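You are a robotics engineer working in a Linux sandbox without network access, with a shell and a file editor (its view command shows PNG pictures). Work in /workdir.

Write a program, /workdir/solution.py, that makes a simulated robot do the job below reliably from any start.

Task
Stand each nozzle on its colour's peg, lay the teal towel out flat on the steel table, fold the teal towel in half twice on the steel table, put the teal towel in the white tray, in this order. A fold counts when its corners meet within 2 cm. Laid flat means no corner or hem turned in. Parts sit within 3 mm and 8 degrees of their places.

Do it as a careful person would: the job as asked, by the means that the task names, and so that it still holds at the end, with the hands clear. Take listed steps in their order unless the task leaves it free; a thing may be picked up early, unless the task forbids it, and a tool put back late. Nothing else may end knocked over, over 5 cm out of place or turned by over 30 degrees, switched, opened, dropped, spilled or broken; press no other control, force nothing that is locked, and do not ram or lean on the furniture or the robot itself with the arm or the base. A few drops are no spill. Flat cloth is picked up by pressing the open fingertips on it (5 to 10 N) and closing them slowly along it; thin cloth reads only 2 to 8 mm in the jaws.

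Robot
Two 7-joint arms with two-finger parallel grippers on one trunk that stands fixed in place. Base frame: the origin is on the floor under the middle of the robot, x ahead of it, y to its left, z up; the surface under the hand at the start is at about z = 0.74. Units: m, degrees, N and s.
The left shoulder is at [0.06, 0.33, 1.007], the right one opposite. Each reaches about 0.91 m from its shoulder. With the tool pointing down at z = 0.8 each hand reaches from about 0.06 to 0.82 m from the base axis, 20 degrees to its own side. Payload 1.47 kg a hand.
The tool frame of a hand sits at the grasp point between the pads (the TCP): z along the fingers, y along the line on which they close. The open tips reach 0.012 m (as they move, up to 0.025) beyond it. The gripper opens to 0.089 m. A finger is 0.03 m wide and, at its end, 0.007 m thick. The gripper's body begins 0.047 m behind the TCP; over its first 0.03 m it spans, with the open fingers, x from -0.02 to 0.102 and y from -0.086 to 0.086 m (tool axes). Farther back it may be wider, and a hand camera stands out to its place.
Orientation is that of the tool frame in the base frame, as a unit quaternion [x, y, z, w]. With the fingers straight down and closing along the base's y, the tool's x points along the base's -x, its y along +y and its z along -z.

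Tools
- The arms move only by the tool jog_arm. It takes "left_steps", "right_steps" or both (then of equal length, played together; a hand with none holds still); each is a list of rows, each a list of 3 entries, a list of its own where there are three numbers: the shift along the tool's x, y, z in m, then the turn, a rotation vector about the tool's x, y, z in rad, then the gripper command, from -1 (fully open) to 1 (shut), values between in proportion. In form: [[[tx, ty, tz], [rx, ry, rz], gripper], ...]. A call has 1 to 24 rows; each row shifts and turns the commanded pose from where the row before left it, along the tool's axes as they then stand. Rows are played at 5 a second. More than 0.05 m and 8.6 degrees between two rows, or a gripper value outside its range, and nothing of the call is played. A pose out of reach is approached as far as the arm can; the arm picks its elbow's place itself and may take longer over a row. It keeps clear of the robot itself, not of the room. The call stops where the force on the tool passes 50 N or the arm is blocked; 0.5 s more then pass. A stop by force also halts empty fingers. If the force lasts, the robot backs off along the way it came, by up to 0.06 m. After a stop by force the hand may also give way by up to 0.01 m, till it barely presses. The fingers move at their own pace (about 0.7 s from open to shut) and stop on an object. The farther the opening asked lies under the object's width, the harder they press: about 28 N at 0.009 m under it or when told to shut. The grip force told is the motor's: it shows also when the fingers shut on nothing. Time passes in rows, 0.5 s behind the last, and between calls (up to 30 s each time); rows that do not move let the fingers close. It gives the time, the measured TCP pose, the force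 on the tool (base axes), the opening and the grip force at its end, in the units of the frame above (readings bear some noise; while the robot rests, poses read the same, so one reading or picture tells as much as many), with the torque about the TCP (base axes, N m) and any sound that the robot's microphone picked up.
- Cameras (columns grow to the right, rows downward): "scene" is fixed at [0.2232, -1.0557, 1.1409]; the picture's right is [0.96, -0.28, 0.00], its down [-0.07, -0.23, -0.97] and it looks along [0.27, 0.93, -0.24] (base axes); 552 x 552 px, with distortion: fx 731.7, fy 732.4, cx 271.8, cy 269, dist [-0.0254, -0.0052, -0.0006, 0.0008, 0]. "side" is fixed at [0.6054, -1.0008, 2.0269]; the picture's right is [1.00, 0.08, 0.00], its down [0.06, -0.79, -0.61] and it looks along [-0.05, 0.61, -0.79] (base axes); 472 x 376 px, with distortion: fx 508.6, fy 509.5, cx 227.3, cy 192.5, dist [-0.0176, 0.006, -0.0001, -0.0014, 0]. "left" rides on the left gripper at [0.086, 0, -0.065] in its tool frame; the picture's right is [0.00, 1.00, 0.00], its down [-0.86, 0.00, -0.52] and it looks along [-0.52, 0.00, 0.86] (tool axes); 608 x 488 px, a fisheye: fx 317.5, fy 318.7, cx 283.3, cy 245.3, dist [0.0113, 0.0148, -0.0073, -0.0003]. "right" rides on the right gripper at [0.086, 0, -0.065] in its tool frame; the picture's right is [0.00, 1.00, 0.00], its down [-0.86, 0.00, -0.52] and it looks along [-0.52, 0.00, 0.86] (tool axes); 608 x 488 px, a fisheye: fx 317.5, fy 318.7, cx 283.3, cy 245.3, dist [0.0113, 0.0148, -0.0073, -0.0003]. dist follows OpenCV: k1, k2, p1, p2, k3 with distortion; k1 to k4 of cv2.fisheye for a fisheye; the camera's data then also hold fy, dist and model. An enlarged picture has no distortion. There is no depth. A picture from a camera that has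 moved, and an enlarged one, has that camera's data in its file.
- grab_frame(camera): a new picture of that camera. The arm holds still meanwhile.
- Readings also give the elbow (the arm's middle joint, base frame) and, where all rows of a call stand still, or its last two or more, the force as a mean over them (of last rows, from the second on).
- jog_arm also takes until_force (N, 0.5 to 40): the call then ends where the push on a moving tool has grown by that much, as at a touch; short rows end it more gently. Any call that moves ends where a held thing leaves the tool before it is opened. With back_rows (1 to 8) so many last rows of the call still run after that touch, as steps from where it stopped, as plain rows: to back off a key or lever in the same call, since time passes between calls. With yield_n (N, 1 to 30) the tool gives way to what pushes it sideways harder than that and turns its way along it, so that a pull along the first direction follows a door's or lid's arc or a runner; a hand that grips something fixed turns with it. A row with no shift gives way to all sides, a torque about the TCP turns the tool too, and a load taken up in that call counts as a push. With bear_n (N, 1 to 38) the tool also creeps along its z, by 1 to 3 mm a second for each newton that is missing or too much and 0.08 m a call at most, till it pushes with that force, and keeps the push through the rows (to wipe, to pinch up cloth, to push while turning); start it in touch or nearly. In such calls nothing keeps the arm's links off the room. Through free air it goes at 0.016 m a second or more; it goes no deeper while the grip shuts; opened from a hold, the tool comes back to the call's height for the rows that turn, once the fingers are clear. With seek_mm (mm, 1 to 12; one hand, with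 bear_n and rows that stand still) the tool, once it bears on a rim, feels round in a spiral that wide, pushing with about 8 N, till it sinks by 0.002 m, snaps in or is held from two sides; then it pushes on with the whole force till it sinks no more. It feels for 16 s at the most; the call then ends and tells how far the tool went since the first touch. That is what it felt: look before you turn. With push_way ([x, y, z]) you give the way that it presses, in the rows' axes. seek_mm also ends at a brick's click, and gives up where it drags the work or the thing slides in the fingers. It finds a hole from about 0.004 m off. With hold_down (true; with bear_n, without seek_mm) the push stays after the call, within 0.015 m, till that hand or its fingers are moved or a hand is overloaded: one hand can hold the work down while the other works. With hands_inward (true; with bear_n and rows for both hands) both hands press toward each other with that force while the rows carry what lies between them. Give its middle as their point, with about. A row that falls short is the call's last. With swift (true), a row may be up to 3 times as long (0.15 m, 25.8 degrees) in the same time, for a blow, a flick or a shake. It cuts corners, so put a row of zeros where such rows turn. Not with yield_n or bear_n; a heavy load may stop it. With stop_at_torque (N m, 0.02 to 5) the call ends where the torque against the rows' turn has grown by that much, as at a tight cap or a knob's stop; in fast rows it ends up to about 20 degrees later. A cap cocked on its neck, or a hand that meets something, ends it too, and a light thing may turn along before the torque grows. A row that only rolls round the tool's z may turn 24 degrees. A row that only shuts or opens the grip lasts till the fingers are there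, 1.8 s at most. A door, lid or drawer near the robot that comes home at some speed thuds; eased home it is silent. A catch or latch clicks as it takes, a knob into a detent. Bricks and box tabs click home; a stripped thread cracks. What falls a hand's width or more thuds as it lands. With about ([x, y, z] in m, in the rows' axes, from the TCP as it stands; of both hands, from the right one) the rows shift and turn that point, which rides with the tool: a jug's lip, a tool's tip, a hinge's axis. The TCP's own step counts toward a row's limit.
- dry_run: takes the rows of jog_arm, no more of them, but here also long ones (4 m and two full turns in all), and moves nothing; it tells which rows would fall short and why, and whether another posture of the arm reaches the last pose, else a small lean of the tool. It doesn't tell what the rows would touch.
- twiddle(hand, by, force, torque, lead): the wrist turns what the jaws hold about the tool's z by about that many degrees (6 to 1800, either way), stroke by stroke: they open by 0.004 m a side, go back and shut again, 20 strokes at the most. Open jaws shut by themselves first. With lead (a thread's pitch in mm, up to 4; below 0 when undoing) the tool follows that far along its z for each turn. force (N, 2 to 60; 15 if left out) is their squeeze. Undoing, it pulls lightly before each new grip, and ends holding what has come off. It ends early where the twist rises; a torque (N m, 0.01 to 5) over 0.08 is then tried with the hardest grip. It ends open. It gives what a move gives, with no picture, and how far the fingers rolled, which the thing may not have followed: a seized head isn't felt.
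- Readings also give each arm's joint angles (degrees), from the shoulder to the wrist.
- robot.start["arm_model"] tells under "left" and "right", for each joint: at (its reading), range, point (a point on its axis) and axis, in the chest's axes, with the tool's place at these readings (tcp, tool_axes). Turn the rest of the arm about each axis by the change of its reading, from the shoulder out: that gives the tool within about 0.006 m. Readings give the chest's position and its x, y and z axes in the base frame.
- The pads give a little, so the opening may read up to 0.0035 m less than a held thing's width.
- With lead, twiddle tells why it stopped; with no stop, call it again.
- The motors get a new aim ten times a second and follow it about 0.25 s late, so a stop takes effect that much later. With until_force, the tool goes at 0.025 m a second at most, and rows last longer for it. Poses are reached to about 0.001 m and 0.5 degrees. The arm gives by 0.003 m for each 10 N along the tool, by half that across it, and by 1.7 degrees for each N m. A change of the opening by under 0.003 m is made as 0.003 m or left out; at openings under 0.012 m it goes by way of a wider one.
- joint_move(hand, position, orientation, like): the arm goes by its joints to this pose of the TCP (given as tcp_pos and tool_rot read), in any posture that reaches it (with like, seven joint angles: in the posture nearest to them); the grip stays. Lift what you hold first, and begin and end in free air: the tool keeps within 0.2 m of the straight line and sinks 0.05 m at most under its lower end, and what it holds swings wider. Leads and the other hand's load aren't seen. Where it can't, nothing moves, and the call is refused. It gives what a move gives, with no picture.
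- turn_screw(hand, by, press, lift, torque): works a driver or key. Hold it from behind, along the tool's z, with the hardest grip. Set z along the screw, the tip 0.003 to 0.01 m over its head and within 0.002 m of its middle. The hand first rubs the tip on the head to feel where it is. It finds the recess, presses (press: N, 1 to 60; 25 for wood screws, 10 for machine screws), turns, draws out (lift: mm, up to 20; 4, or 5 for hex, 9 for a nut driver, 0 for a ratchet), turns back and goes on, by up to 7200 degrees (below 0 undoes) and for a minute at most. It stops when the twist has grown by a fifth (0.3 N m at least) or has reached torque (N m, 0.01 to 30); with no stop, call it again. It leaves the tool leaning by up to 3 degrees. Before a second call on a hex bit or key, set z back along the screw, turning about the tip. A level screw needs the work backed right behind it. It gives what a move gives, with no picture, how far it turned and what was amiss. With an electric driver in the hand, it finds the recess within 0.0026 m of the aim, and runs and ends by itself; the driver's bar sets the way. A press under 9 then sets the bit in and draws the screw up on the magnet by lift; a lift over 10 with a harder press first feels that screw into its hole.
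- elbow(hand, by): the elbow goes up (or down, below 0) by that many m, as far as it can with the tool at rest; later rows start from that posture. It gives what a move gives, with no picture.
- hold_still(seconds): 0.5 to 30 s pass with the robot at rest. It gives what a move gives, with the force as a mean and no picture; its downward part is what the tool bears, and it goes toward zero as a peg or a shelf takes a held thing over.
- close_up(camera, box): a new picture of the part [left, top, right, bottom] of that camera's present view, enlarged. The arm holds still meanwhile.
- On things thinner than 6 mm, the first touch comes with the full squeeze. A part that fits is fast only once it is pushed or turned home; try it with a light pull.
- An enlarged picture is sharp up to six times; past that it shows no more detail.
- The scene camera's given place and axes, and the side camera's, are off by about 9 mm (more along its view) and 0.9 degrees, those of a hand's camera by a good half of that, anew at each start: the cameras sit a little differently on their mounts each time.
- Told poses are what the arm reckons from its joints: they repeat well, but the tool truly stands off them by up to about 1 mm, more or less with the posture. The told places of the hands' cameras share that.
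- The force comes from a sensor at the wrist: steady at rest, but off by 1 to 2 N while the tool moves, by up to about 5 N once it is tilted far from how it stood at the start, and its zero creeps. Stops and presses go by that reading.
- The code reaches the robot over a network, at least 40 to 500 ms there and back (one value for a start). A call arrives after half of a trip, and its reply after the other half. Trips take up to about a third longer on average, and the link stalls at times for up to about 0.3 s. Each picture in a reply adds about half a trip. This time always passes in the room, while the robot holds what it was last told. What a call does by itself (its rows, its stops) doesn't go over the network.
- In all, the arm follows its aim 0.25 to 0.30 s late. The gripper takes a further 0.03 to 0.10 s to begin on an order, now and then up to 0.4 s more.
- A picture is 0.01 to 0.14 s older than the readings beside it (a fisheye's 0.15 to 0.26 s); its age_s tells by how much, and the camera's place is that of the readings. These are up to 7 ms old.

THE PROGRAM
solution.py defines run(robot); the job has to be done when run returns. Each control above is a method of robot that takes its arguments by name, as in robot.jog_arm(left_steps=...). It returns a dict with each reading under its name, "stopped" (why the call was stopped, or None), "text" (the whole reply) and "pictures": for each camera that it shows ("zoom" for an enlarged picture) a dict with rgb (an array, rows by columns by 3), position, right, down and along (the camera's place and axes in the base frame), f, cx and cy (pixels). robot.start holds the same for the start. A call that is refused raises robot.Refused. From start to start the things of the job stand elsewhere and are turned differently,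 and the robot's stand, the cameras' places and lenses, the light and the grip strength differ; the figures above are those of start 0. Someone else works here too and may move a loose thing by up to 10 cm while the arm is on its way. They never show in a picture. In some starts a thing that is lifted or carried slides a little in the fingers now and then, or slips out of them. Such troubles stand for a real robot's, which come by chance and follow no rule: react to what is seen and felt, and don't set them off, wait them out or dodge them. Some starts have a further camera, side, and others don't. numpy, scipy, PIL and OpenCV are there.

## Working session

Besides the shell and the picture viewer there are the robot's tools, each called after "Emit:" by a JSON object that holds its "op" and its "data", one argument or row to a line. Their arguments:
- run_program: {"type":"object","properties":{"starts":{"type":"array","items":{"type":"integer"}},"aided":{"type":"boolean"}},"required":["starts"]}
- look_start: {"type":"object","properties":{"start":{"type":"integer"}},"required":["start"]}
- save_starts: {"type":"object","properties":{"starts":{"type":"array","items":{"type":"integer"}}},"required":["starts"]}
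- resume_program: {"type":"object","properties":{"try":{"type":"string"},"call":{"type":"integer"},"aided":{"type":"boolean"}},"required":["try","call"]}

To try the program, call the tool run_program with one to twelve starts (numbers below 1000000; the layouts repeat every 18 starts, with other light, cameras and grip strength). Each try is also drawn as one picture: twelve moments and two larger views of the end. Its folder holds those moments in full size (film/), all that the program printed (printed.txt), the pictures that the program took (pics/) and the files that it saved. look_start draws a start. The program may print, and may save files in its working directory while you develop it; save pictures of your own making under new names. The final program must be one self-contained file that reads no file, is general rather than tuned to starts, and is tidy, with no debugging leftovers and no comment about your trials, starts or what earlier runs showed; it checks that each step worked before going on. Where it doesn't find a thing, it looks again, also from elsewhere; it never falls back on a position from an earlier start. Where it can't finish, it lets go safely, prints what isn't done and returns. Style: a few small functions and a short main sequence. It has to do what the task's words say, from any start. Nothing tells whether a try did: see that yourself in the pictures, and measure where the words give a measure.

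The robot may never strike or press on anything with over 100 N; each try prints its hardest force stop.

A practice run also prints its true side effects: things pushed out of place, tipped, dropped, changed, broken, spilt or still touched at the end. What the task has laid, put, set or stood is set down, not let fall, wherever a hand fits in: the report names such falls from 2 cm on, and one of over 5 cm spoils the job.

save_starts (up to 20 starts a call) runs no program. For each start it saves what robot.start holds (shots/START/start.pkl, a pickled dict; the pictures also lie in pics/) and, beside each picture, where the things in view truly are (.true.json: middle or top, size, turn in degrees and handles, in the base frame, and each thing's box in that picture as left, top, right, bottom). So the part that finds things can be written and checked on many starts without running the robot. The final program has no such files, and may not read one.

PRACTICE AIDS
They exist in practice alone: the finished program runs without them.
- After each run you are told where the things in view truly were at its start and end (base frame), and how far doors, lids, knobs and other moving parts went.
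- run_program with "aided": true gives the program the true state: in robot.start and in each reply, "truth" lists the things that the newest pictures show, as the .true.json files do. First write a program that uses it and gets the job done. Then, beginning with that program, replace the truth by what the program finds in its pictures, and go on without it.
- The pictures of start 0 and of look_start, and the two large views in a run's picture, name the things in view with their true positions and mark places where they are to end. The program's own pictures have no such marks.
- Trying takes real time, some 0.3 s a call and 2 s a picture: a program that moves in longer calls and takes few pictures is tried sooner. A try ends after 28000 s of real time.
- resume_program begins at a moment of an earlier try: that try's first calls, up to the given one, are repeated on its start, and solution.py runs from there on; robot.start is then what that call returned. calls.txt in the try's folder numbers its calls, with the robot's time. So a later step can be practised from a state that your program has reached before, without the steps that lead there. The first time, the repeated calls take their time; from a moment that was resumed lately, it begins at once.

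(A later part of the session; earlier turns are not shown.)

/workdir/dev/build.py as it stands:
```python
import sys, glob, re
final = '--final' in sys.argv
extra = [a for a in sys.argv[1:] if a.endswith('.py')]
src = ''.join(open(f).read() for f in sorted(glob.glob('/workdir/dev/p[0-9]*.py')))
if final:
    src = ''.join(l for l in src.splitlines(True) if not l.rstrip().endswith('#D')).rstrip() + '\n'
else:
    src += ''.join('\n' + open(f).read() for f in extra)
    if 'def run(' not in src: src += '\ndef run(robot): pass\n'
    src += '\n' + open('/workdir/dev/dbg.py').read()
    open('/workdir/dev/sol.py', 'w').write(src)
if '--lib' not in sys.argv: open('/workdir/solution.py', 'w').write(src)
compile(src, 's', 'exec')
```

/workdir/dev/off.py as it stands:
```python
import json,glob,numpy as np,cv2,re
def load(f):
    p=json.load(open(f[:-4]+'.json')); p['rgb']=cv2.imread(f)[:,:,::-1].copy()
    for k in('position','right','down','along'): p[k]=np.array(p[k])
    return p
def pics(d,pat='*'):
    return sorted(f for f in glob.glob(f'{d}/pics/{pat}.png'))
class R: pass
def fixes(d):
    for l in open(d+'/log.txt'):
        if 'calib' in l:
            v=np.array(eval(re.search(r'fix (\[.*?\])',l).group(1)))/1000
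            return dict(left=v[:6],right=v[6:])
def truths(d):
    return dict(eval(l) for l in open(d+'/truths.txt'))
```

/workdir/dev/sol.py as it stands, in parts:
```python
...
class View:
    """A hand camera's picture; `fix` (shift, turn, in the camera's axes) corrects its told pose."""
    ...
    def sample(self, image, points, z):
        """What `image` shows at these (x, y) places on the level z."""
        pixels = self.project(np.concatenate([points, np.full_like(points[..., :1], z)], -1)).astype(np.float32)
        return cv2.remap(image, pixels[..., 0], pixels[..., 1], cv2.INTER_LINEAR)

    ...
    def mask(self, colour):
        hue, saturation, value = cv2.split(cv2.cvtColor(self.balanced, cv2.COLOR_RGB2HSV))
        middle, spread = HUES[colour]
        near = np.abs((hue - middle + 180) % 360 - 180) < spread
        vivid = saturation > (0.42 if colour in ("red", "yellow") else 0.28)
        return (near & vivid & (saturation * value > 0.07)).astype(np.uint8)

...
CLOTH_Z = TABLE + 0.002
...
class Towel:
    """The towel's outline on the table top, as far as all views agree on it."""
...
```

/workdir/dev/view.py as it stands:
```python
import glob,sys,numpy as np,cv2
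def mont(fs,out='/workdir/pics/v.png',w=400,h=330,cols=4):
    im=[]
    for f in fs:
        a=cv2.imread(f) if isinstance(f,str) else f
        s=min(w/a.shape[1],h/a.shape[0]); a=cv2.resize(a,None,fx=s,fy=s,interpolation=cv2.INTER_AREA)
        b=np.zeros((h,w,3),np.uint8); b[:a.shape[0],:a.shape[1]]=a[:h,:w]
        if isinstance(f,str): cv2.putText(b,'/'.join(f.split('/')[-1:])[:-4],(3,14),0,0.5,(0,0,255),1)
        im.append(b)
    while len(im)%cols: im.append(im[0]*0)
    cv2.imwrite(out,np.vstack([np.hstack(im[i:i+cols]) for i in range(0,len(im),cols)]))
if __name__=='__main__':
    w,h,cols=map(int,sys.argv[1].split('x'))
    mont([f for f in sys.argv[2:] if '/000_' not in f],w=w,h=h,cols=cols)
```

Emit:
{"op": "run_program", "data": {
  "starts": [7,9,10,14,5,12],
  "aided": true
}}

```text
start 7: the program ran to its end; ended at 222 s after 113 calls; force stops 2, the hardest at 50 N; side effects: none; picture: runs/009_start7/film.png
truly, at the start (base frame, m): red flow nozzle middle [0.419, 0.269, 0.762], turned 77.0 degrees; yellow flow nozzle middle [0.561, 0.27, 0.762], turned -36.0 degrees; green flow nozzle middle [0.422, 0.199, 0.762], turned -99.0 degrees; blue flow nozzle middle [0.373, 0.344, 0.762], turned 17.0 degrees; teal towel middle [0.534, 0.033, 0.759], its own corners [[0.476, 0.027, 0.741], [0.473, -0.086, 0.741], [0.542, -0.054, 0.762], [0.631, 0.151, 0.741]], 31% lying open; steel table top [0.635, 0.0, 0.74], turned -90.0 degrees; white tray top [0.515, -0.315, 0.744], turned -90.0 degrees; white tray middle [0.515, -0.315, 0.752], turned -90.0 degrees
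truly, at the end (base frame, m): red flow nozzle middle [0.419, 0.269, 0.762], turned 77.0 degrees; yellow flow nozzle middle [0.585, 0.308, 0.762], turned -39.0 degrees; green flow nozzle middle [0.414, 0.206, 0.762], turned -99.0 degrees; blue flow nozzle middle [0.373, 0.344, 0.762], turned 17.0 degrees; teal towel middle [0.567, 0.023, 0.749], its own corners [[0.469, 0.013, 0.745], [0.617, -0.173, 0.764], [0.628, 0.177, 0.753], [0.472, 0.187, 0.749]], 43% lying open; steel table top [0.635, 0.0, 0.74], turned -90.0 degrees; white tray top [0.515, -0.321, 0.744], turned -91.0 degrees; white tray middle [0.515, -0.321, 0.752], turned -91.0 degrees
truly, parts that move: bench multimeter range knob turns from 0 (shut) to 180 (open) degrees: 0 at the start, 0 to 0 on the way, 0 at the end

start 9: the program ran to its end; ended at 181 s after 101 calls; force stops 7, the hardest at 50 N; side effects: none; picture: runs/009_start9/film.png
truly, at the start (base frame, m): red flow nozzle middle [0.368, 0.346, 0.762], turned 87.0 degrees; yellow flow nozzle middle [0.353, 0.177, 0.762], turned 102.0 degrees; green flow nozzle middle [0.327, 0.288, 0.762], turned -72.0 degrees; blue flow nozzle middle [0.525, 0.152, 0.762], turned 106.0 degrees; teal towel middle [0.513, -0.079, 0.759], its own corners [[0.466, -0.067, 0.741], [0.412, -0.176, 0.741], [0.498, -0.184, 0.741], [0.535, -0.035, 0.81]], 28% lying open; steel table top [0.585, -0.05, 0.74], turned -90.0 degrees; white tray top [0.465, -0.365, 0.744], turned -90.0 degrees; white tray middle [0.465, -0.365, 0.752], turned -90.0 degrees
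truly, at the end (base frame, m): red flow nozzle middle [0.368, 0.346, 0.762], turned 87.0 degrees; yellow flow nozzle middle [0.353, 0.177, 0.762], turned 102.0 degrees; green flow nozzle middle [0.327, 0.288, 0.762], turned -72.0 degrees; blue flow nozzle middle [0.525, 0.152, 0.762], turned 106.0 degrees; teal towel middle [0.506, -0.099, 0.756], its own corners [[0.441, -0.07, 0.741], [0.427, -0.2, 0.741], [0.505, -0.218, 0.741], [0.529, -0.061, 0.8]], 33% lying open; steel table top [0.585, -0.05, 0.74], turned -90.0 degrees; white tray top [0.461, -0.333, 0.744], turned -104.0 degrees; white tray middle [0.461, -0.333, 0.752], turned -104.0 degrees
truly, parts that move: bench multimeter range knob turns from 0 (shut) to 180 (open) degrees: 0 at the start, 0 to 0 on the way, 0 at the end

start 10: the program ran to its end; ended at 201 s after 101 calls; force stops 0; side effects: none; picture: runs/009_start10/film.png
truly, at the start (base frame, m): red flow nozzle middle [0.516, 0.21, 0.762], turned 70.0 degrees; yellow flow nozzle middle [0.346, 0.194, 0.762], turned -46.0 degrees; green flow nozzle middle [0.359, 0.3, 0.762], turned -140.0 degrees; blue flow nozzle middle [0.344, 0.112, 0.762], turned 57.0 degrees; teal towel middle [0.532, 0.004, 0.759], its own corners [[0.476, 0.003, 0.741], [0.438, -0.102, 0.741], [0.54, -0.09, 0.741], [0.562, 0.047, 0.776]], 32% lying open; steel table top [0.585, -0.05, 0.74], turned -90.0 degrees; white tray top [0.465, -0.365, 0.744], turned -90.0 degrees; white tray middle [0.465, -0.365, 0.752], turned -90.0 degrees
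truly, at the end (base frame, m): red flow nozzle middle [0.516, 0.21, 0.762], turned 70.0 degrees; yellow flow nozzle middle [0.346, 0.194, 0.762], turned -46.0 degrees; green flow nozzle middle [0.359, 0.3, 0.762], turned -140.0 degrees; blue flow nozzle middle [0.344, 0.112, 0.762], turned 57.0 degrees; teal towel middle [0.535, -0.038, 0.753], its own corners [[0.464, -0.01, 0.741], [0.42, -0.119, 0.741], [0.533, -0.195, 0.741], [0.604, -0.022, 0.742]], 46% lying open; steel table top [0.585, -0.05, 0.74], turned -90.0 degrees; white tray top [0.465, -0.365, 0.744], turned -90.0 degrees; white tray middle [0.465, -0.365, 0.752], turned -90.0 degrees
truly, parts that move: bench multimeter range knob turns from 0 (shut) to 180 (open) degrees: 0 at the start, 0 to 0 on the way, 0 at the end

start 14: the program ran to its end; ended at 258 s after 112 calls; force stops 3, the hardest at 50 N; side effects: none; picture: runs/009_start14/film.png
truly, at the start (base frame, m): red flow nozzle middle [0.364, 0.105, 0.762], turned -116.0 degrees; yellow flow nozzle middle [0.36, 0.168, 0.762], turned -17.0 degrees; green flow nozzle middle [0.384, 0.282, 0.762], turned 91.0 degrees; blue flow nozzle middle [0.366, 0.397, 0.762], turned 8.0 degrees; teal towel middle [0.56, -0.066, 0.759], its own corners [[0.506, -0.08, 0.741], [0.52, -0.196, 0.741], [0.556, -0.14, 0.76], [0.623, -0.005, 0.805]], 28% lying open; steel table top [0.585, -0.05, 0.74], turned -90.0 degrees; white tray top [0.465, -0.365, 0.744], turned -90.0 degrees; white tray middle [0.465, -0.365, 0.752], turned -90.0 degrees
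truly, at the end (base frame, m): red flow nozzle middle [0.364, 0.105, 0.762], turned -116.0 degrees; yellow flow nozzle middle [0.36, 0.168, 0.762], turned -17.0 degrees; green flow nozzle middle [0.384, 0.282, 0.762], turned 91.0 degrees; blue flow nozzle middle [0.366, 0.397, 0.762], turned 8.0 degrees; teal towel middle [0.512, 0.103, 0.752], its own corners [[0.476, 0.022, 0.747], [0.594, -0.003, 0.741], [0.58, 0.238, 0.741], [0.491, 0.005, 0.741]], 31% lying open; steel table top [0.585, -0.05, 0.74], turned -90.0 degrees; white tray top [0.465, -0.365, 0.744], turned -90.0 degrees; white tray middle [0.465, -0.365, 0.752], turned -90.0 degrees
truly, parts that move: bench multimeter range knob turns from 0 (shut) to 180 (open) degrees: 0 at the start, 0 to 0 on the way, 0 at the end

start 5: the program ran to its end; ended at 295 s after 128 calls; force stops 0; side effects: none; picture: runs/009_start5/film.png
truly, at the start (base frame, m): red flow nozzle middle [0.558, 0.416, 0.762], turned 67.0 degrees; yellow flow nozzle middle [0.392, 0.169, 0.762], turned -164.0 degrees; green flow nozzle middle [0.422, 0.32, 0.762], turned 140.0 degrees; blue flow nozzle middle [0.407, 0.232, 0.762], turned 162.0 degrees; teal towel middle [0.579, -0.021, 0.762], its own corners [[0.531, -0.014, 0.741], [0.5, -0.122, 0.741], [0.57, -0.111, 0.741], [0.701, 0.064, 0.741]], 29% lying open; steel table top [0.635, -0.05, 0.74], turned -90.0 degrees; white tray top [0.515, -0.365, 0.744], turned -90.0 degrees; white tray middle [0.515, -0.365, 0.752], turned -90.0 degrees
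truly, at the end (base frame, m): red flow nozzle middle [0.558, 0.416, 0.762], turned 67.0 degrees; yellow flow nozzle middle [0.392, 0.169, 0.762], turned -164.0 degrees; green flow nozzle middle [0.422, 0.32, 0.762], turned 140.0 degrees; blue flow nozzle middle [0.407, 0.232, 0.762], turned 162.0 degrees; teal towel middle [0.511, -0.068, 0.742], its own corners [[0.373, -0.261, 0.746], [0.642, -0.259, 0.758], [0.652, 0.118, 0.746], [0.384, 0.124, 0.747]], 99% lying open; steel table top [0.635, -0.05, 0.74], turned -90.0 degrees; white tray top [0.529, -0.381, 0.744], turned -89.0 degrees; white tray middle [0.529, -0.381, 0.752], turned -89.0 degrees
truly, parts that move: bench multimeter range knob turns from 0 (shut) to 180 (open) degrees: 0 at the start, 0 to 0 on the way, 0 at the end

start 12: the program ran to its end; ended at 279 s after 125 calls; force stops 1, the hardest at 50 N; side effects: none; picture: runs/009_start12/film.png
truly, at the start (base frame, m): red flow nozzle middle [0.455, 0.234, 0.762], turned 134.0 degrees; yellow flow nozzle middle [0.642, 0.106, 0.762], turned -38.0 degrees; green flow nozzle middle [0.424, 0.175, 0.762], turned 94.0 degrees; blue flow nozzle middle [0.455, 0.443, 0.762], turned 1.0 degrees; teal towel middle [0.579, -0.08, 0.759], its own corners [[0.523, -0.074, 0.741], [0.494, -0.21, 0.741], [0.586, -0.177, 0.758], [0.718, 0.019, 0.741]], 37% lying open; steel table top [0.685, -0.05, 0.74], turned -90.0 degrees; white tray top [0.565, -0.365, 0.744], turned -90.0 degrees; white tray middle [0.565, -0.365, 0.752], turned -90.0 degrees
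truly, at the end (base frame, m): red flow nozzle middle [0.455, 0.234, 0.762], turned 134.0 degrees; yellow flow nozzle middle [0.708, 0.117, 0.762], turned -34.0 degrees; green flow nozzle middle [0.424, 0.175, 0.762], turned 94.0 degrees; blue flow nozzle middle [0.455, 0.443, 0.762], turned 1.0 degrees; teal towel middle [0.604, -0.051, 0.749], its own corners [[0.549, -0.162, 0.742], [0.623, -0.212, 0.741], [0.657, 0.065, 0.741], [0.616, 0.169, 0.741]], 44% lying open; steel table top [0.685, -0.05, 0.74], turned -90.0 degrees; white tray top [0.565, -0.368, 0.744], turned -91.0 degrees; white tray middle [0.565, -0.368, 0.752], turned -91.0 degrees
truly, parts that move: bench multimeter range knob turns from 0 (shut) to 180 (open) degrees: 0 at the start, 0 to 0 on the way, 0 at the end
```

```bash
cd /workdir/runs; for s in 5 7 12 14 10; do echo == $s; grep "ROUND\|lifted\|taut\|lay\|MISS" 009_start$s/log.txt | sed 's/^\[\([0-9]*\) [0-9]*s\] */\1:/' | cut -c1-75 | sed 's/\[-*0\.[0-9],-*[0-9.]*,-*[0-9.]*\]//g' | tr '\n' ' ' | sed 's/[0-9]*:ROUND/\nR/g'; echo; done; cd ../dev; python view.py 225x176x8 ../runs/009_start5/d*.png ../runs/009_start7/d*.png ../runs/009_start12/d*.png ../runs/009_start14/d*.png
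```

```text
== 5

R 0 [1,3] False 25:lifted [0.0023,0.0023] 28:taut 0.4586   0.0023 0.0023 34:lay0 sides 267 211 | 358 381 | 187 446 z[1, 1, 1, 1] open 0.61 0.0639 
R 1 [1,2] False 41:lifted [0.0013,0.0023] 44:taut 0.3663   0. 0.0023 51:lay1 sides 196 88 | 191 53 | 40 183 z[2, 1, 2, 11] open 0.36 0.0367 
R 2 [1,3] False 58:lifted [0.0029,0.0023] 61:taut 0.4215   0.0029 0.0023 67:lay2 sides 227 261 | 335 321 | 118 429 z[1, 4, 1, 3] open 0.57 0.0603 
R 3 [1,2] False 74:lifted [0.002,0.0029] 77:taut 0.3416   0.002 0.0023 83:lay3 sides 246 228 | 332 264 | 380 379 z[1, 10, 2, 1] open 0.82 0.0881 
R 4 [1,2] False 89:MISS left [0.6329,0.1032,0.7614,127.5361,-0.152,-0.3084,0.0] [0.6327,0.0 90:lifted [0.0023,0.0029] 91:MISS left [0.6327,0.0993,0.94,127.2799,0.2081,-0.8705,0.0] [0.6325,0.100 93:taut 0.318   0.0023 0.0029 99:lay4 sides 236 254 | 304 291 | 364 405 z[1, 6, 14, 7] open 0.86 0.0916 
R 5 [1,2] False 105:MISS right [0.6302,-0.1812,0.7634,-275.6762,-0.1619,0.008,0.0] [0.6327, 106:MISS right [0.6327,-0.1795,0.795,-275.5913,0.5012,0.2999,0.0] [0.6302,- 106:lifted [0.002,0.002] 109:taut 0.2998   0.002 0.002 110:MISS right [0.6102,-0.1921,0.769,-277.7036,0.0,0.0,0.0] [0.6135,-0.1925 115:lay5 sides 269 264 | 362 381 | 463 450 z[12, 28, 2, 7] open 0.95 0.102 
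R 6 [1,2] [far,bis,0.002,open] 121:MISS right [0.6206,-0.2488,0.7805,-137.1845,1.1923,0.0982,0.0] [0.623,- 123:lifted [0.,0.002] 124:MISS right [0.623,-0.2462,0.77,-137.0359,1.2995,0.1418,0.0] [0.6281,-0. 125:MISS right [0.6281,-0.2473,0.8692,-137.1845,1.8281,-0.2679,0.03] [0.620 128:lay6 sides 269 268 | 377 385 | 471 462 z[6, 18, 6, 7] open 0.99 0.1062 
== 7

R 0 [1,3] False 24:lifted [0.0023,0.0023] 27:taut 0.4594   0.0023 0.0023 33:lay0 sides 265 213 | 358 380 | 184 447 z[6, 1, 1, 1] open 0.6 0.0616 
R 1 [1,2] False 39:MISS left [0.4125,0.1397,0.7607,253.4191,0.5043,0.0902,0.0] [0.4156,0.13 40:lifted [0.0021,0.0021] 43:taut 0.363   0.0021 0.0021 49:lay1 sides 258 175 | 356 157 | 212 403 z[3, 11, 1, 11] open 0.43 0.0443 
R 2 [1,2] False 56:lifted [0.,0.0021] 61:lay2 sides 249 169 | 350 170 | 218 401 z[5, 18, 7, 11] open 0.44 0.0447 
R 3 [0,3] False 68:lifted [0.0028,0.] 73:lay3 sides 244 159 | 347 177 | 216 401 z[4, 18, 8, 10] open 0.43 0.0446 
R 4 [0,3] False 80:lifted [0.,0.0021] 85:lay4 sides 247 160 | 346 170 | 218 396 z[9, 17, 11, 10] open 0.44 0.0447 
R 5 [1,2] False 92:lifted [0.0021,0.0021] 95:taut 0.342   0.0021 0.0021 101:lay5 sides 240 155 | 349 181 | 224 397 z[8, 20, 24, 10] open 0.42 0.044 
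R 6 [0,3] False 108:lifted [0.,0.0016] 113:lay6 sides 238 156 | 350 174 | 229 388 z[5, 24, 13, 9] open 0.43 0.0438 
== 12

R 0 [1,3] False 23:lifted [0.0028,0.0024] 26:taut 0.458   0.0032 0.0024 32:lay0 sides 264 203 | 358 380 | 192 448 z[1, 1, 1, 1] open 0.61 0.0635 
R 1 [1,2] False 38:MISS left [0.4613,0.0916,0.7613,259.7726,0.088,0.0735,0.0] [0.4645,0.089 39:lifted [0.0012,0.002] 42:taut 0.4601   0. 0.002 49:lay1 sides 146 36 | 253 128 | 108 266 z[1, 1, 1, 5] open 0.34 0.035 
R 2 [1,2] False 56:lifted [0.0028,0.0024] 59:taut 0.2683   0.0024 0.0028 65:lay2 sides 249 135 | 202 130 | 119 330 z[2, 1, 1, 27] open 0.52 0.0557 
R 3 [1,3] False 72:lifted [0.0036,0.0024] 75:taut 0.3561   0.0036 0.0024 81:lay3 sides 164 143 | 305 228 | 151 342 z[31, 13, 1, 38] open 0.31 0.0307 
R 4 [1,2] False 87:MISS left [0.5825,0.0867,0.7616,203.7655,0.2419,0.5191,0.0] [0.5845,0.08 88:MISS left [0.5845,0.0841,0.795,203.5413,0.7385,0.388,0.0] [0.5827,0.0865 88:lifted [0.0032,0.0032] 91:taut 0.3015   0.0032 0.0032 93:MISS left [0.6622,0.0938,0.769,187.2241,0.0,-0.0,0.04] [0.6657,0.094,0.7 93:MISS right [0.6622,-0.1927,0.769,-223.688,0.0,0.0,0.04] [0.6645,-0.1932, 95:MISS left [0.4922,0.1006,1.05,180.0,20.0,-8.0,0.089] [0.4893,0.1001,1.04 97:lay4 sides 119 142 | 288 250 | 229 350 z[1, 11, 20, 8] open 0.57 0.0603 
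R 5 [1,3] False 104:lifted [0.,0.004] 109:lay5 sides 107 147 | 282 254 | 231 345 z[1, 7, 21, 7] open 0.57 0.0604 
R 6 [1,3] False 116:lifted [0.002,0.0032] 119:taut 0.4073   0.002 0.0028 125:lay6 sides 89 112 | 279 338 | 251 381 z[2, 1, 1, 1] open 0.44 0.045 
== 14

R 0 [1,2] False 18:MISS left [0.5302,-0.0978,0.78,210.8519,2.0338,-1.3404,0.04] [0.5329,-0. 22:MISS right [0.4999,-0.1895,0.7611,-179.8854,3.2059,1.607,0.0] [0.5024,-0 23:MISS right [0.5024,-0.1873,0.795,-180.0,3.5545,1.6053,0.0] [0.4997,-0.18 23:lifted [0.0031,0.0016] 26:taut 0.4611   0.0031 0. 37:lay0 sides 101 151 | 115 23 | 135 100 z[18, 1, 36, 1] open 0.21 0.0211 
R 1 [0,3] False 44:lifted [0.0027,0.] 49:lay1 sides 134 147 | 120 32 | 143 112 z[5, 1, 36, 1] open 0.23 0.022 
R 2 [0,3] False 50:MISS left [0.4464,0.0001,0.855,132.8054,0.0,-0.0,0.04] [0.4362,0.0242,0. 50:MISS right [0.4624,-0.018,0.855,-183.4643,0.0,0.0,0.04] [0.4506,-0.0687, 51:MISS right [0.4506,-0.0687,0.78,-184.2422,3.7486,2.1542,0.04] [0.4515,-0 56:lifted [0.002,0.] 61:lay2 sides 132 158 | 135 25 | 152 116 z[11, 1, 39, 1] open 0.24 0.0238 
R 3 [0,3] False 62:MISS left [0.4587,0.0013,0.855,152.9997,0.0,-0.0,0.04] [0.456,0.042,0.89 62:MISS right [0.4723,-0.012,0.855,-183.211,0.0,0.0,0.04] [0.46,-0.0732,0.8 68:lifted [0.,0.] 70:MISS right [0.4559,-0.0644,0.85,-182.8699,4.021,4.8316,0.03] [0.4565,-0. 73:lay3 sides 132 162 | 140 22 | 155 119 z[9, 1, 41, 1] open 0.24 0.0246 
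R 4 [0,3] False 80:lifted [0.0031,0.] 85:lay4 sides 119 164 | 152 26 | 155 101 z[11, 1, 40, 1] open 0.25 0.0249 
R 5 [0,3] False 86:MISS left [0.4686,0.0134,0.855,154.5953,0.0,-0.0,0.04] [0.4569,0.0489,0. 86:MISS right [0.4813,-0.0002,0.855,-192.9786,0.0,0.0,0.04] [0.4705,-0.0469 87:MISS left [0.4569,0.0489,0.78,162.9612,3.838,-3.0091,0.04] [0.4584,0.045 87:MISS right [0.4705,-0.0469,0.78,-190.8045,4.3131,4.1992,0.04] [0.4688,-0 88:MISS left [0.4584,0.0451,0.76,162.2458,4.5934,-4.7805,0.04] [0.4584,0.04 92:lifted [0.,0.] 97:lay5 sides 124 248 | 237 23 | 237 108 z[8, 1, 26, 1] open 0.28 0.0307 
R 6 [1,2] False 99:MISS right [0.5856,0.0041,0.855,-133.3019,0.0,0.0,0.04] [0.5821,0.009,0. 105:lifted [0.,0.002] 111:lay6 sides 121 249 | 241 23 | 240 103 z[7, 1, 1, 1] open 0.31 0.031 
== 10

R 0 [1,2] False 18:MISS left [0.5433,-0.0801,0.855,167.7846,0.0,-0.0,0.04] [0.5475,-0.0751, 24:lifted [0.,0.] 29:lay0 sides 114 159 | 134 117 | 150 210 z[1, 1, 1, 21] open 0.38 0.0377 
R 1 [1,2] False 30:MISS left [0.4383,-0.1065,0.855,157.3097,0.0,-0.0,0.04] [0.4423,-0.0624, 30:MISS right [0.5698,-0.1103,0.855,-197.3828,0.0,0.0,0.04] [0.5708,-0.1194 31:MISS left [0.4423,-0.0624,0.78,165.6362,0.538,-2.1468,0.04] [0.445,-0.06 31:MISS right [0.5708,-0.1194,0.78,-196.0981,0.5799,2.4641,0.04] [0.5682,-0 36:lifted [0.,0.] 41:lay1 sides 113 155 | 134 120 | 157 205 z[1, 1, 1, 2] open 0.38 0.0388 
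R 2 [1,2] False 42:MISS left [0.4366,-0.1026,0.855,154.4687,0.0,-0.0,0.04] [0.4435,-0.0672, 42:MISS right [0.5661,-0.1224,0.855,-200.8605,0.0,0.0,0.04] [0.5682,-0.1332 43:MISS left [0.4435,-0.0672,0.78,161.6972,0.0478,-1.8652,0.04] [0.4454,-0. 43:MISS right [0.5682,-0.1332,0.78,-200.1687,0.8931,2.4028,0.04] [0.5655,-0 48:lifted [0.,0.] 53:lay2 sides 112 161 | 133 123 | 166 202 z[1, 1, 1, 2] open 0.39 0.0401 
R 3 [1,2] False 54:MISS left [0.4365,-0.1026,0.855,155.2137,0.0,-0.0,0.04] [0.4436,-0.0802, 54:MISS right [0.564,-0.1363,0.855,-199.6374,0.0,0.0,0.04] [0.5668,-0.1473, 55:MISS right [0.5668,-0.1473,0.78,-199.4713,0.7267,2.2017,0.04] [0.5627,-0 60:lifted [0.,0.] 65:lay3 sides 112 166 | 134 127 | 174 202 z[1, 1, 1, 2] open 0.41 0.0418 
R 4 [1,2] False 66:MISS left [0.4346,-0.1046,0.855,154.4653,0.0,-0.0,0.04] [0.4432,-0.0878, 66:MISS right [0.5567,-0.1487,0.855,-206.938,0.0,0.0,0.04] [0.5573,-0.1609, 72:lifted [0.,0.] 77:lay4 sides 112 173 | 131 131 | 183 200 z[1, 1, 1, 2] open 0.42 0.0436 
R 5 [1,2] False 78:MISS left [0.4328,-0.1027,0.855,152.2097,0.0,-0.0,0.04] [0.4399,-0.0932, 78:MISS right [0.5508,-0.1647,0.855,-207.6562,0.0,0.0,0.04] [0.5502,-0.1742 84:lifted [0.,0.0016] 89:lay5 sides 117 176 | 135 138 | 187 209 z[1, 1, 1, 2] open 0.45 0.0464 
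R 6 [1,2] False 90:MISS left [0.4252,-0.1109,0.855,147.3662,0.0,-0.0,0.04] [0.4363,-0.0981, 90:MISS right [0.545,-0.1728,0.855,-209.5149,0.0,0.0,0.04] [0.5438,-0.1837, 96:lifted [0.,0.] 101:lay6 sides 118 187 | 136 141 | 197 208 z[1, 1, 1, 2] open 0.46 0.0483 
```

View /workdir/pics/v.png

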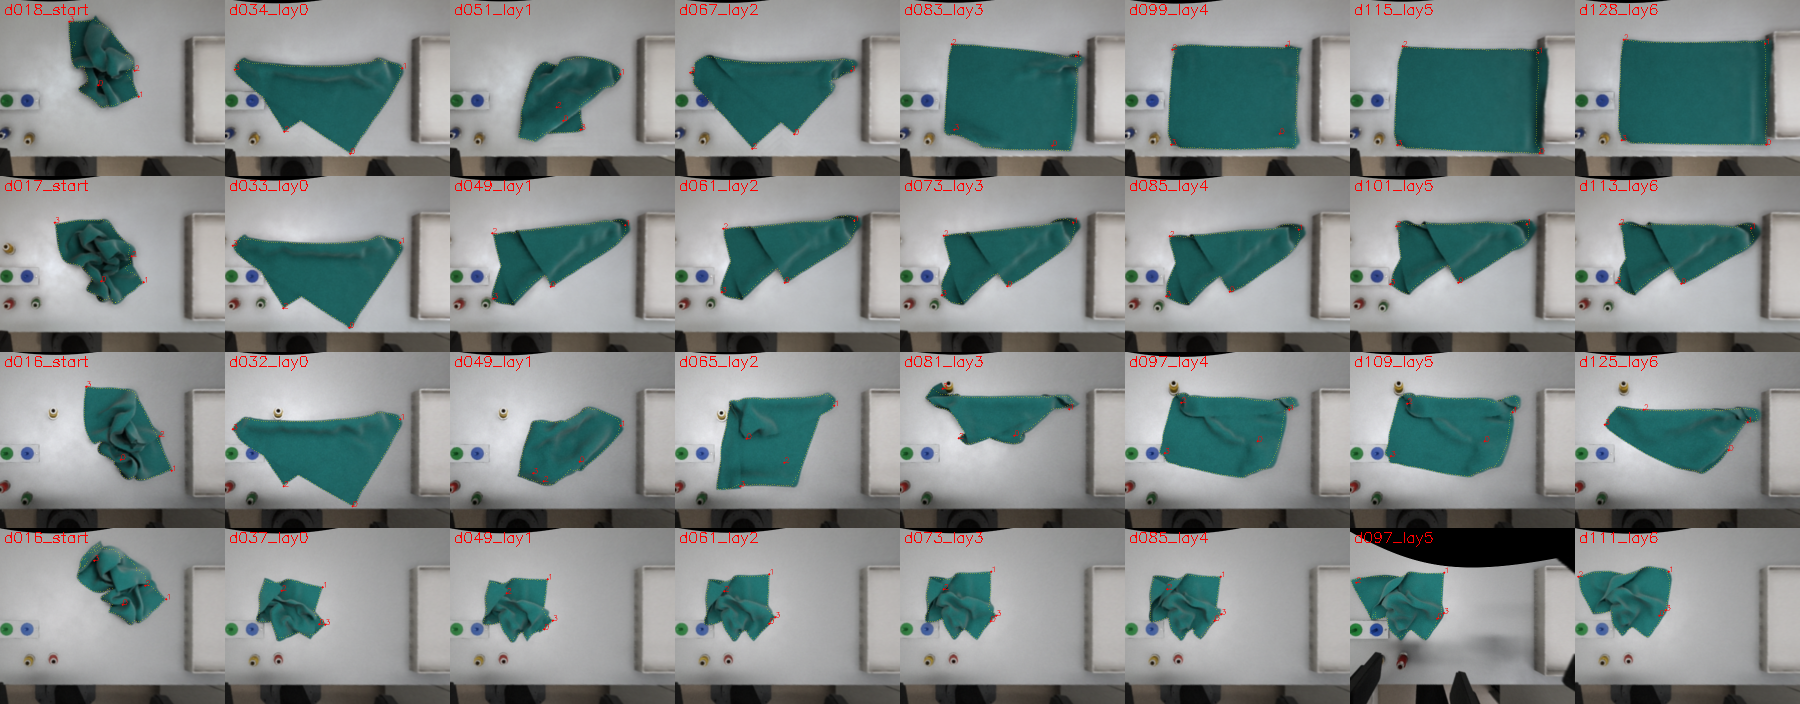

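```bash
cd /workdir/dev; python build.py --lib; cat > t8.py <<'E'
import sol,json
from sol import *
from off import *
from view import mont
import os
def shots_before(d,n):
    "the left/right pictures that belong to plan image number n"
    out=[]; 
    tr=[l.split() for l in open(d+'/trace.txt')]
    k=sum(1 for l in tr[:n] if l[1] in('grab_frame','close_up'))
    fs=[f for f in pics(d) if '/000_' not in f]
    fx=fixes(d)
    return [View(load(f),fx['left' if 'left' in f else 'right']) for f in fs[k-2:k]]
if __name__=='__main__':
    ims=[]
    for d,n in (('009_start5',34),('009_start5',67),('009_start7',33),('009_start12',32),('009_start5',99),('009_start5',128)):
        vs=shots_before('../runs/'+d,n); t=Towel(vs); c=t.points.mean(0)
        g=np.stack(np.meshgrid(np.arange(0.17,-0.17,-0.001),np.arange(0.26,-0.26,-0.001),indexing='ij'),-1)+c
        v=vs[0]; a=v.sample(v.balanced,g,CLOTH_Z)[:,:,1:].mean(-1); m=v.sample(v.mask('teal'),g,CLOTH_Z)>0
        ims.append(cv2.cvtColor(np.clip(128+(a/np.median(a[m])-1)*700,0,255).astype(np.uint8),cv2.COLOR_GRAY2BGR))
    mont(ims,w=520,h=340,cols=3)
E
python t8.py
```

```text
(no output)
```

View /workdir/pics/v.png

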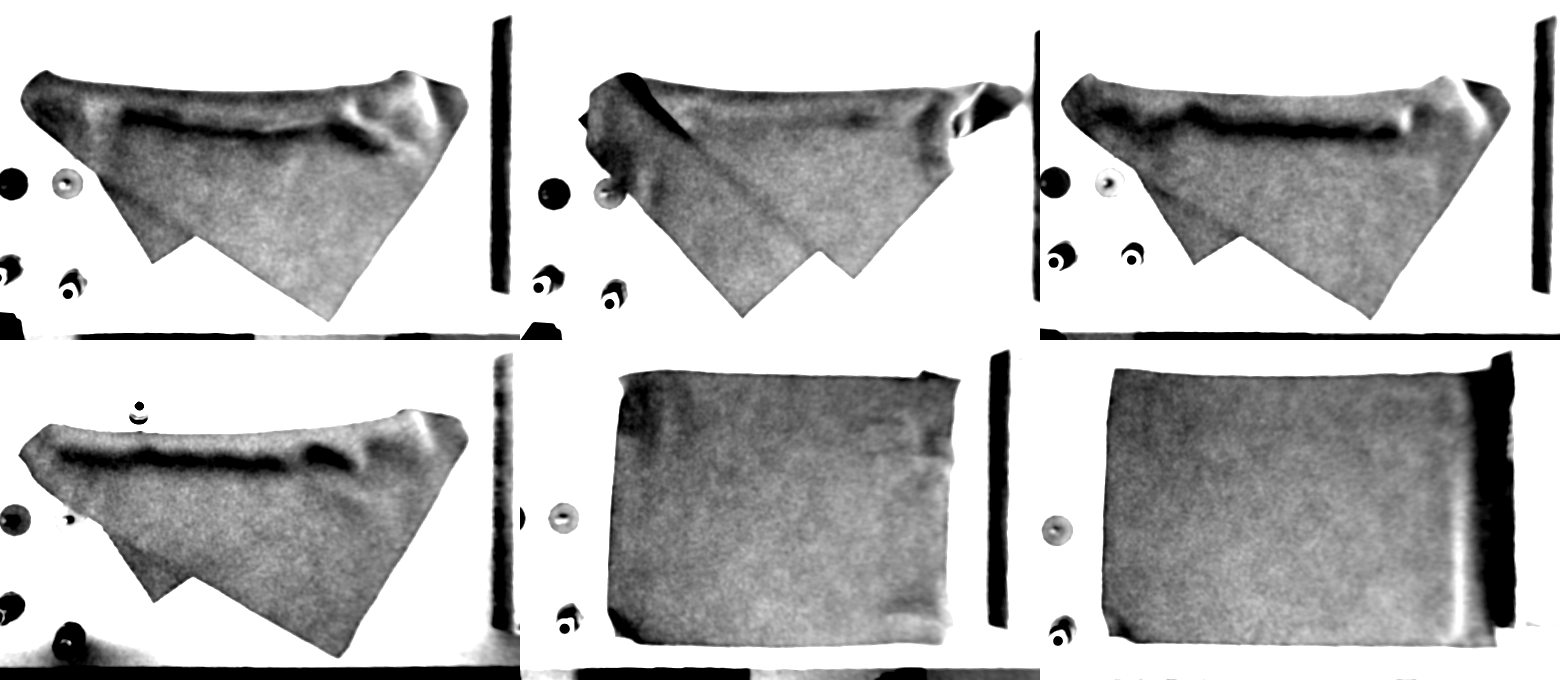

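```bash
cd /workdir/runs; cat 00[789]*/trace.txt | grep -o "\(STOP\|| \).*" | tr '|' '\n' | sed 's/-\?[0-9][0-9.]*/N/g' | sort | uniq -c | sort -rn | head -24 | cut -c1-420; cd ../dev; cat > t9.py <<'E'
from t8 import *
d='../runs/009_start5'
for n in (115,128):
    vs=shots_before(d,n); t=Towel(vs); print(cv2.minAreaRect((t.outline*1000).astype(np.float32)))
ims=[]
for d,n,x0,yc in (('009_start5',18,.348,-.05),('009_start9',101,.298,-.05),('008_start11',17,.448,0),('008_start6',16,.398,-.05)):
    vs=shots_before('../runs/'+d,n)
    g=np.stack(np.meshgrid(np.arange(x0+0.4,x0-0.03,-0.0015),np.arange(yc-0.1,yc-0.6,-0.0015),indexing='ij'),-1)
    ims.append(np.clip(vs[1].sample(vs[1].balanced,g,0.764)*170,0,255).astype(np.uint8)[:,:,::-1])
vs=shots_before('../runs/009_start5',18)
g=np.stack(np.meshgrid(np.arange(.348+0.2,.348+0.085,-0.0004),np.arange(-.05+0.28,-.05+0.147,-0.0004),indexing='ij'),-1)
ims.append(np.clip(vs[0].sample(vs[0].balanced,g,0.748)*170,0,255).astype(np.uint8)[:,:,::-1])
mont(ims,w=334,h=288,cols=5)
E
python t9.py
```

```text
    150 
    128  stops so far: N, the hardest at N N
     63 STOP stopped in row N (left hand): the force on the tool changed by as much as was asked; the commanded pose now lies on the row's line, as far along as the tool got 
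     63  stopped in row N (left hand): the force on the tool changed by as much as was asked; the commanded pose now lies on the row's line, as far along as the tool got
     50  stops so far: N, the hardest at N N 
     46 STOP stopped in row N (right hand): the force on the tool changed by as much as was asked; the commanded pose now lies on the row's line, as far along as the tool got 
     46  stopped in row N (right hand): the force on the tool changed by as much as was asked; the commanded pose now lies on the row's line, as far along as the tool got
     16 STOP stopped in row N (left hand): the force on the tool changed by as much as was asked (hand on the other arm); the commanded pose now lies on the row's line, as far along as the tool got 
     16  stopped in row N (left hand): the force on the tool changed by as much as was asked (hand on the other arm); the commanded pose now lies on the row's line, as far along as the tool got
     15  stops so far: N
     13  left hand out of reach, approached as far as the arm can: row N (row N: the arm would meet the other arm; short by N m and N degrees) 
     12 STOP stopped in row N (right hand): the force on the tool changed by as much as was asked (hand on the other arm); the commanded pose now lies on the row's line, as far along as the tool got 
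     12  stopped in row N (right hand): the force on the tool changed by as much as was asked (hand on the other arm); the commanded pose now lies on the row's line, as far along as the tool got
      9  right hand out of reach, approached as far as the arm can: row N (row N: the arm would meet the other arm; short by N m and N degrees) 
      6 STOP stopped in row N (right hand): the force on the tool passed its limit at N N (the readings are from after the stop) (hand on the other arm); the commanded pose is now the measured one 
      6  stopped in row N (right hand): the force on the tool passed its limit at N N (the readings are from after the stop) (hand on the other arm); the commanded pose is now the measured one
      6  left hand out of reach, approached as far as the arm can: row N (row N: the arm would meet the other arm; short by N m and N degrees)
      4 STOP stopped in row N (right hand): the force on the tool passed its limit at N N (the readings are from after the stop); the commanded pose is now the measured one 
      4  stops so far: N 
      4  stopped in row N (right hand): the force on the tool passed its limit at N N (the readings are from after the stop); the commanded pose is now the measured one
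      3 STOP stopped in row N (left hand): the held thing left the tool; the commanded pose is now the measured one 
      3 STOP stopped in row N (left hand): the force on the tool passed its limit at N N (the readings are from after the stop); the commanded pose is now the measured one 
      3  stopped in row N (left hand): the held thing left the tool; the commanded pose is now the measured one
      3  stopped in row N (left hand): the force on the tool passed its limit at N N (the readings are from after the stop); the commanded pose is now the measured one
((490.4015197753906, -65.91639709472656), (389.2811279296875, 277.9176940917969), 88.9583740234375)
((512.0027465820312, -65.5257568359375), (394.49639892578125, 278.0297546386719), 89.67259979248047)
```

View /workdir/pics/v.png

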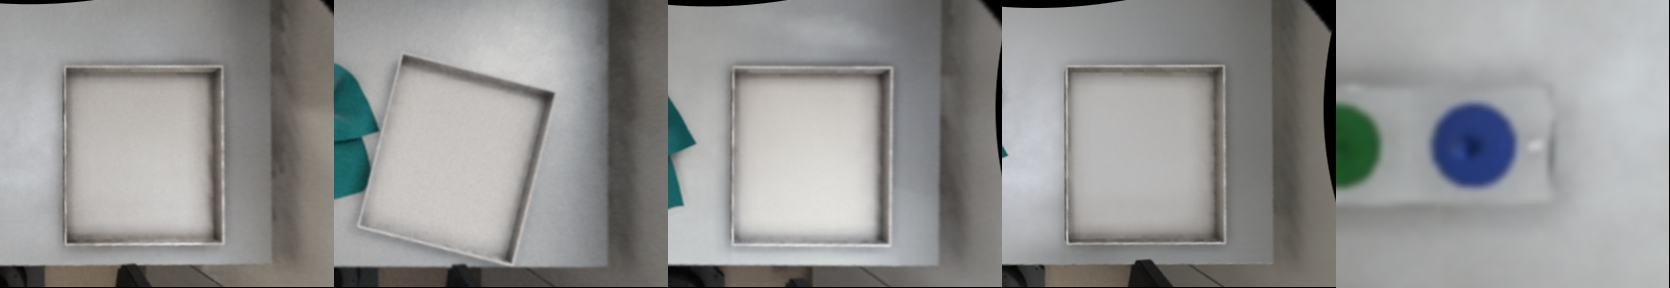

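```bash
cd /workdir/dev; python view.py 500x400x3 ../runs/008_start6/pics/$(ls ../runs/008_start6/pics | grep right.png | sed -n 4p) ../runs/009_start9/pics/$(ls ../runs/009_start9/pics | grep right.png | sed -n 4p) ../runs/008_start7/pics/021_right.png; python - <<'E'
import cv2,numpy as np
a=cv2.imread('/workdir/pics/v.png'); b=cv2.resize(cv2.imread('/workdir/start0/pics/000_side.png'),(500,400)); a[:,1000:]=b; cv2.imwrite('/workdir/pics/v.png',a)
E
python - <<'E'
import json,glob
for s in (0,9,17,7):
    seen={}
    for f in glob.glob(f'/workdir/shots/{s}/pics/*.true.json'):
        j=json.load(open(f)); j=j if isinstance(j,list) else j.get('things',j)
        for t in j:
            if 'nozzle' not in t['name'] and 'towel' not in t['name']: seen[t['name']]=(t.get('centre') or t.get('top'),t.get('size'))
    print(s,seen)
E
```

```text
0 {'steel table': ([0.735, -0.05, 0.74], [1.044, 0.574]), 'white tray': ([0.615, -0.365, 0.752], [0.24, 0.27, 0.024])}
9 {'steel table': ([0.585, -0.05, 0.74], [1.044, 0.574]), 'white tray': ([0.465, -0.365, 0.752], [0.24, 0.27, 0.024])}
17 {'steel table': ([0.785, 0.05, 0.74], [1.044, 0.574]), 'white tray': ([0.665, -0.265, 0.744], [0.232, 0.262])}
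7 {'steel table': ([0.635, 0.0, 0.74], [1.044, 0.574]), 'white tray': ([0.515, -0.315, 0.752], [0.24, 0.27, 0.024])}
```

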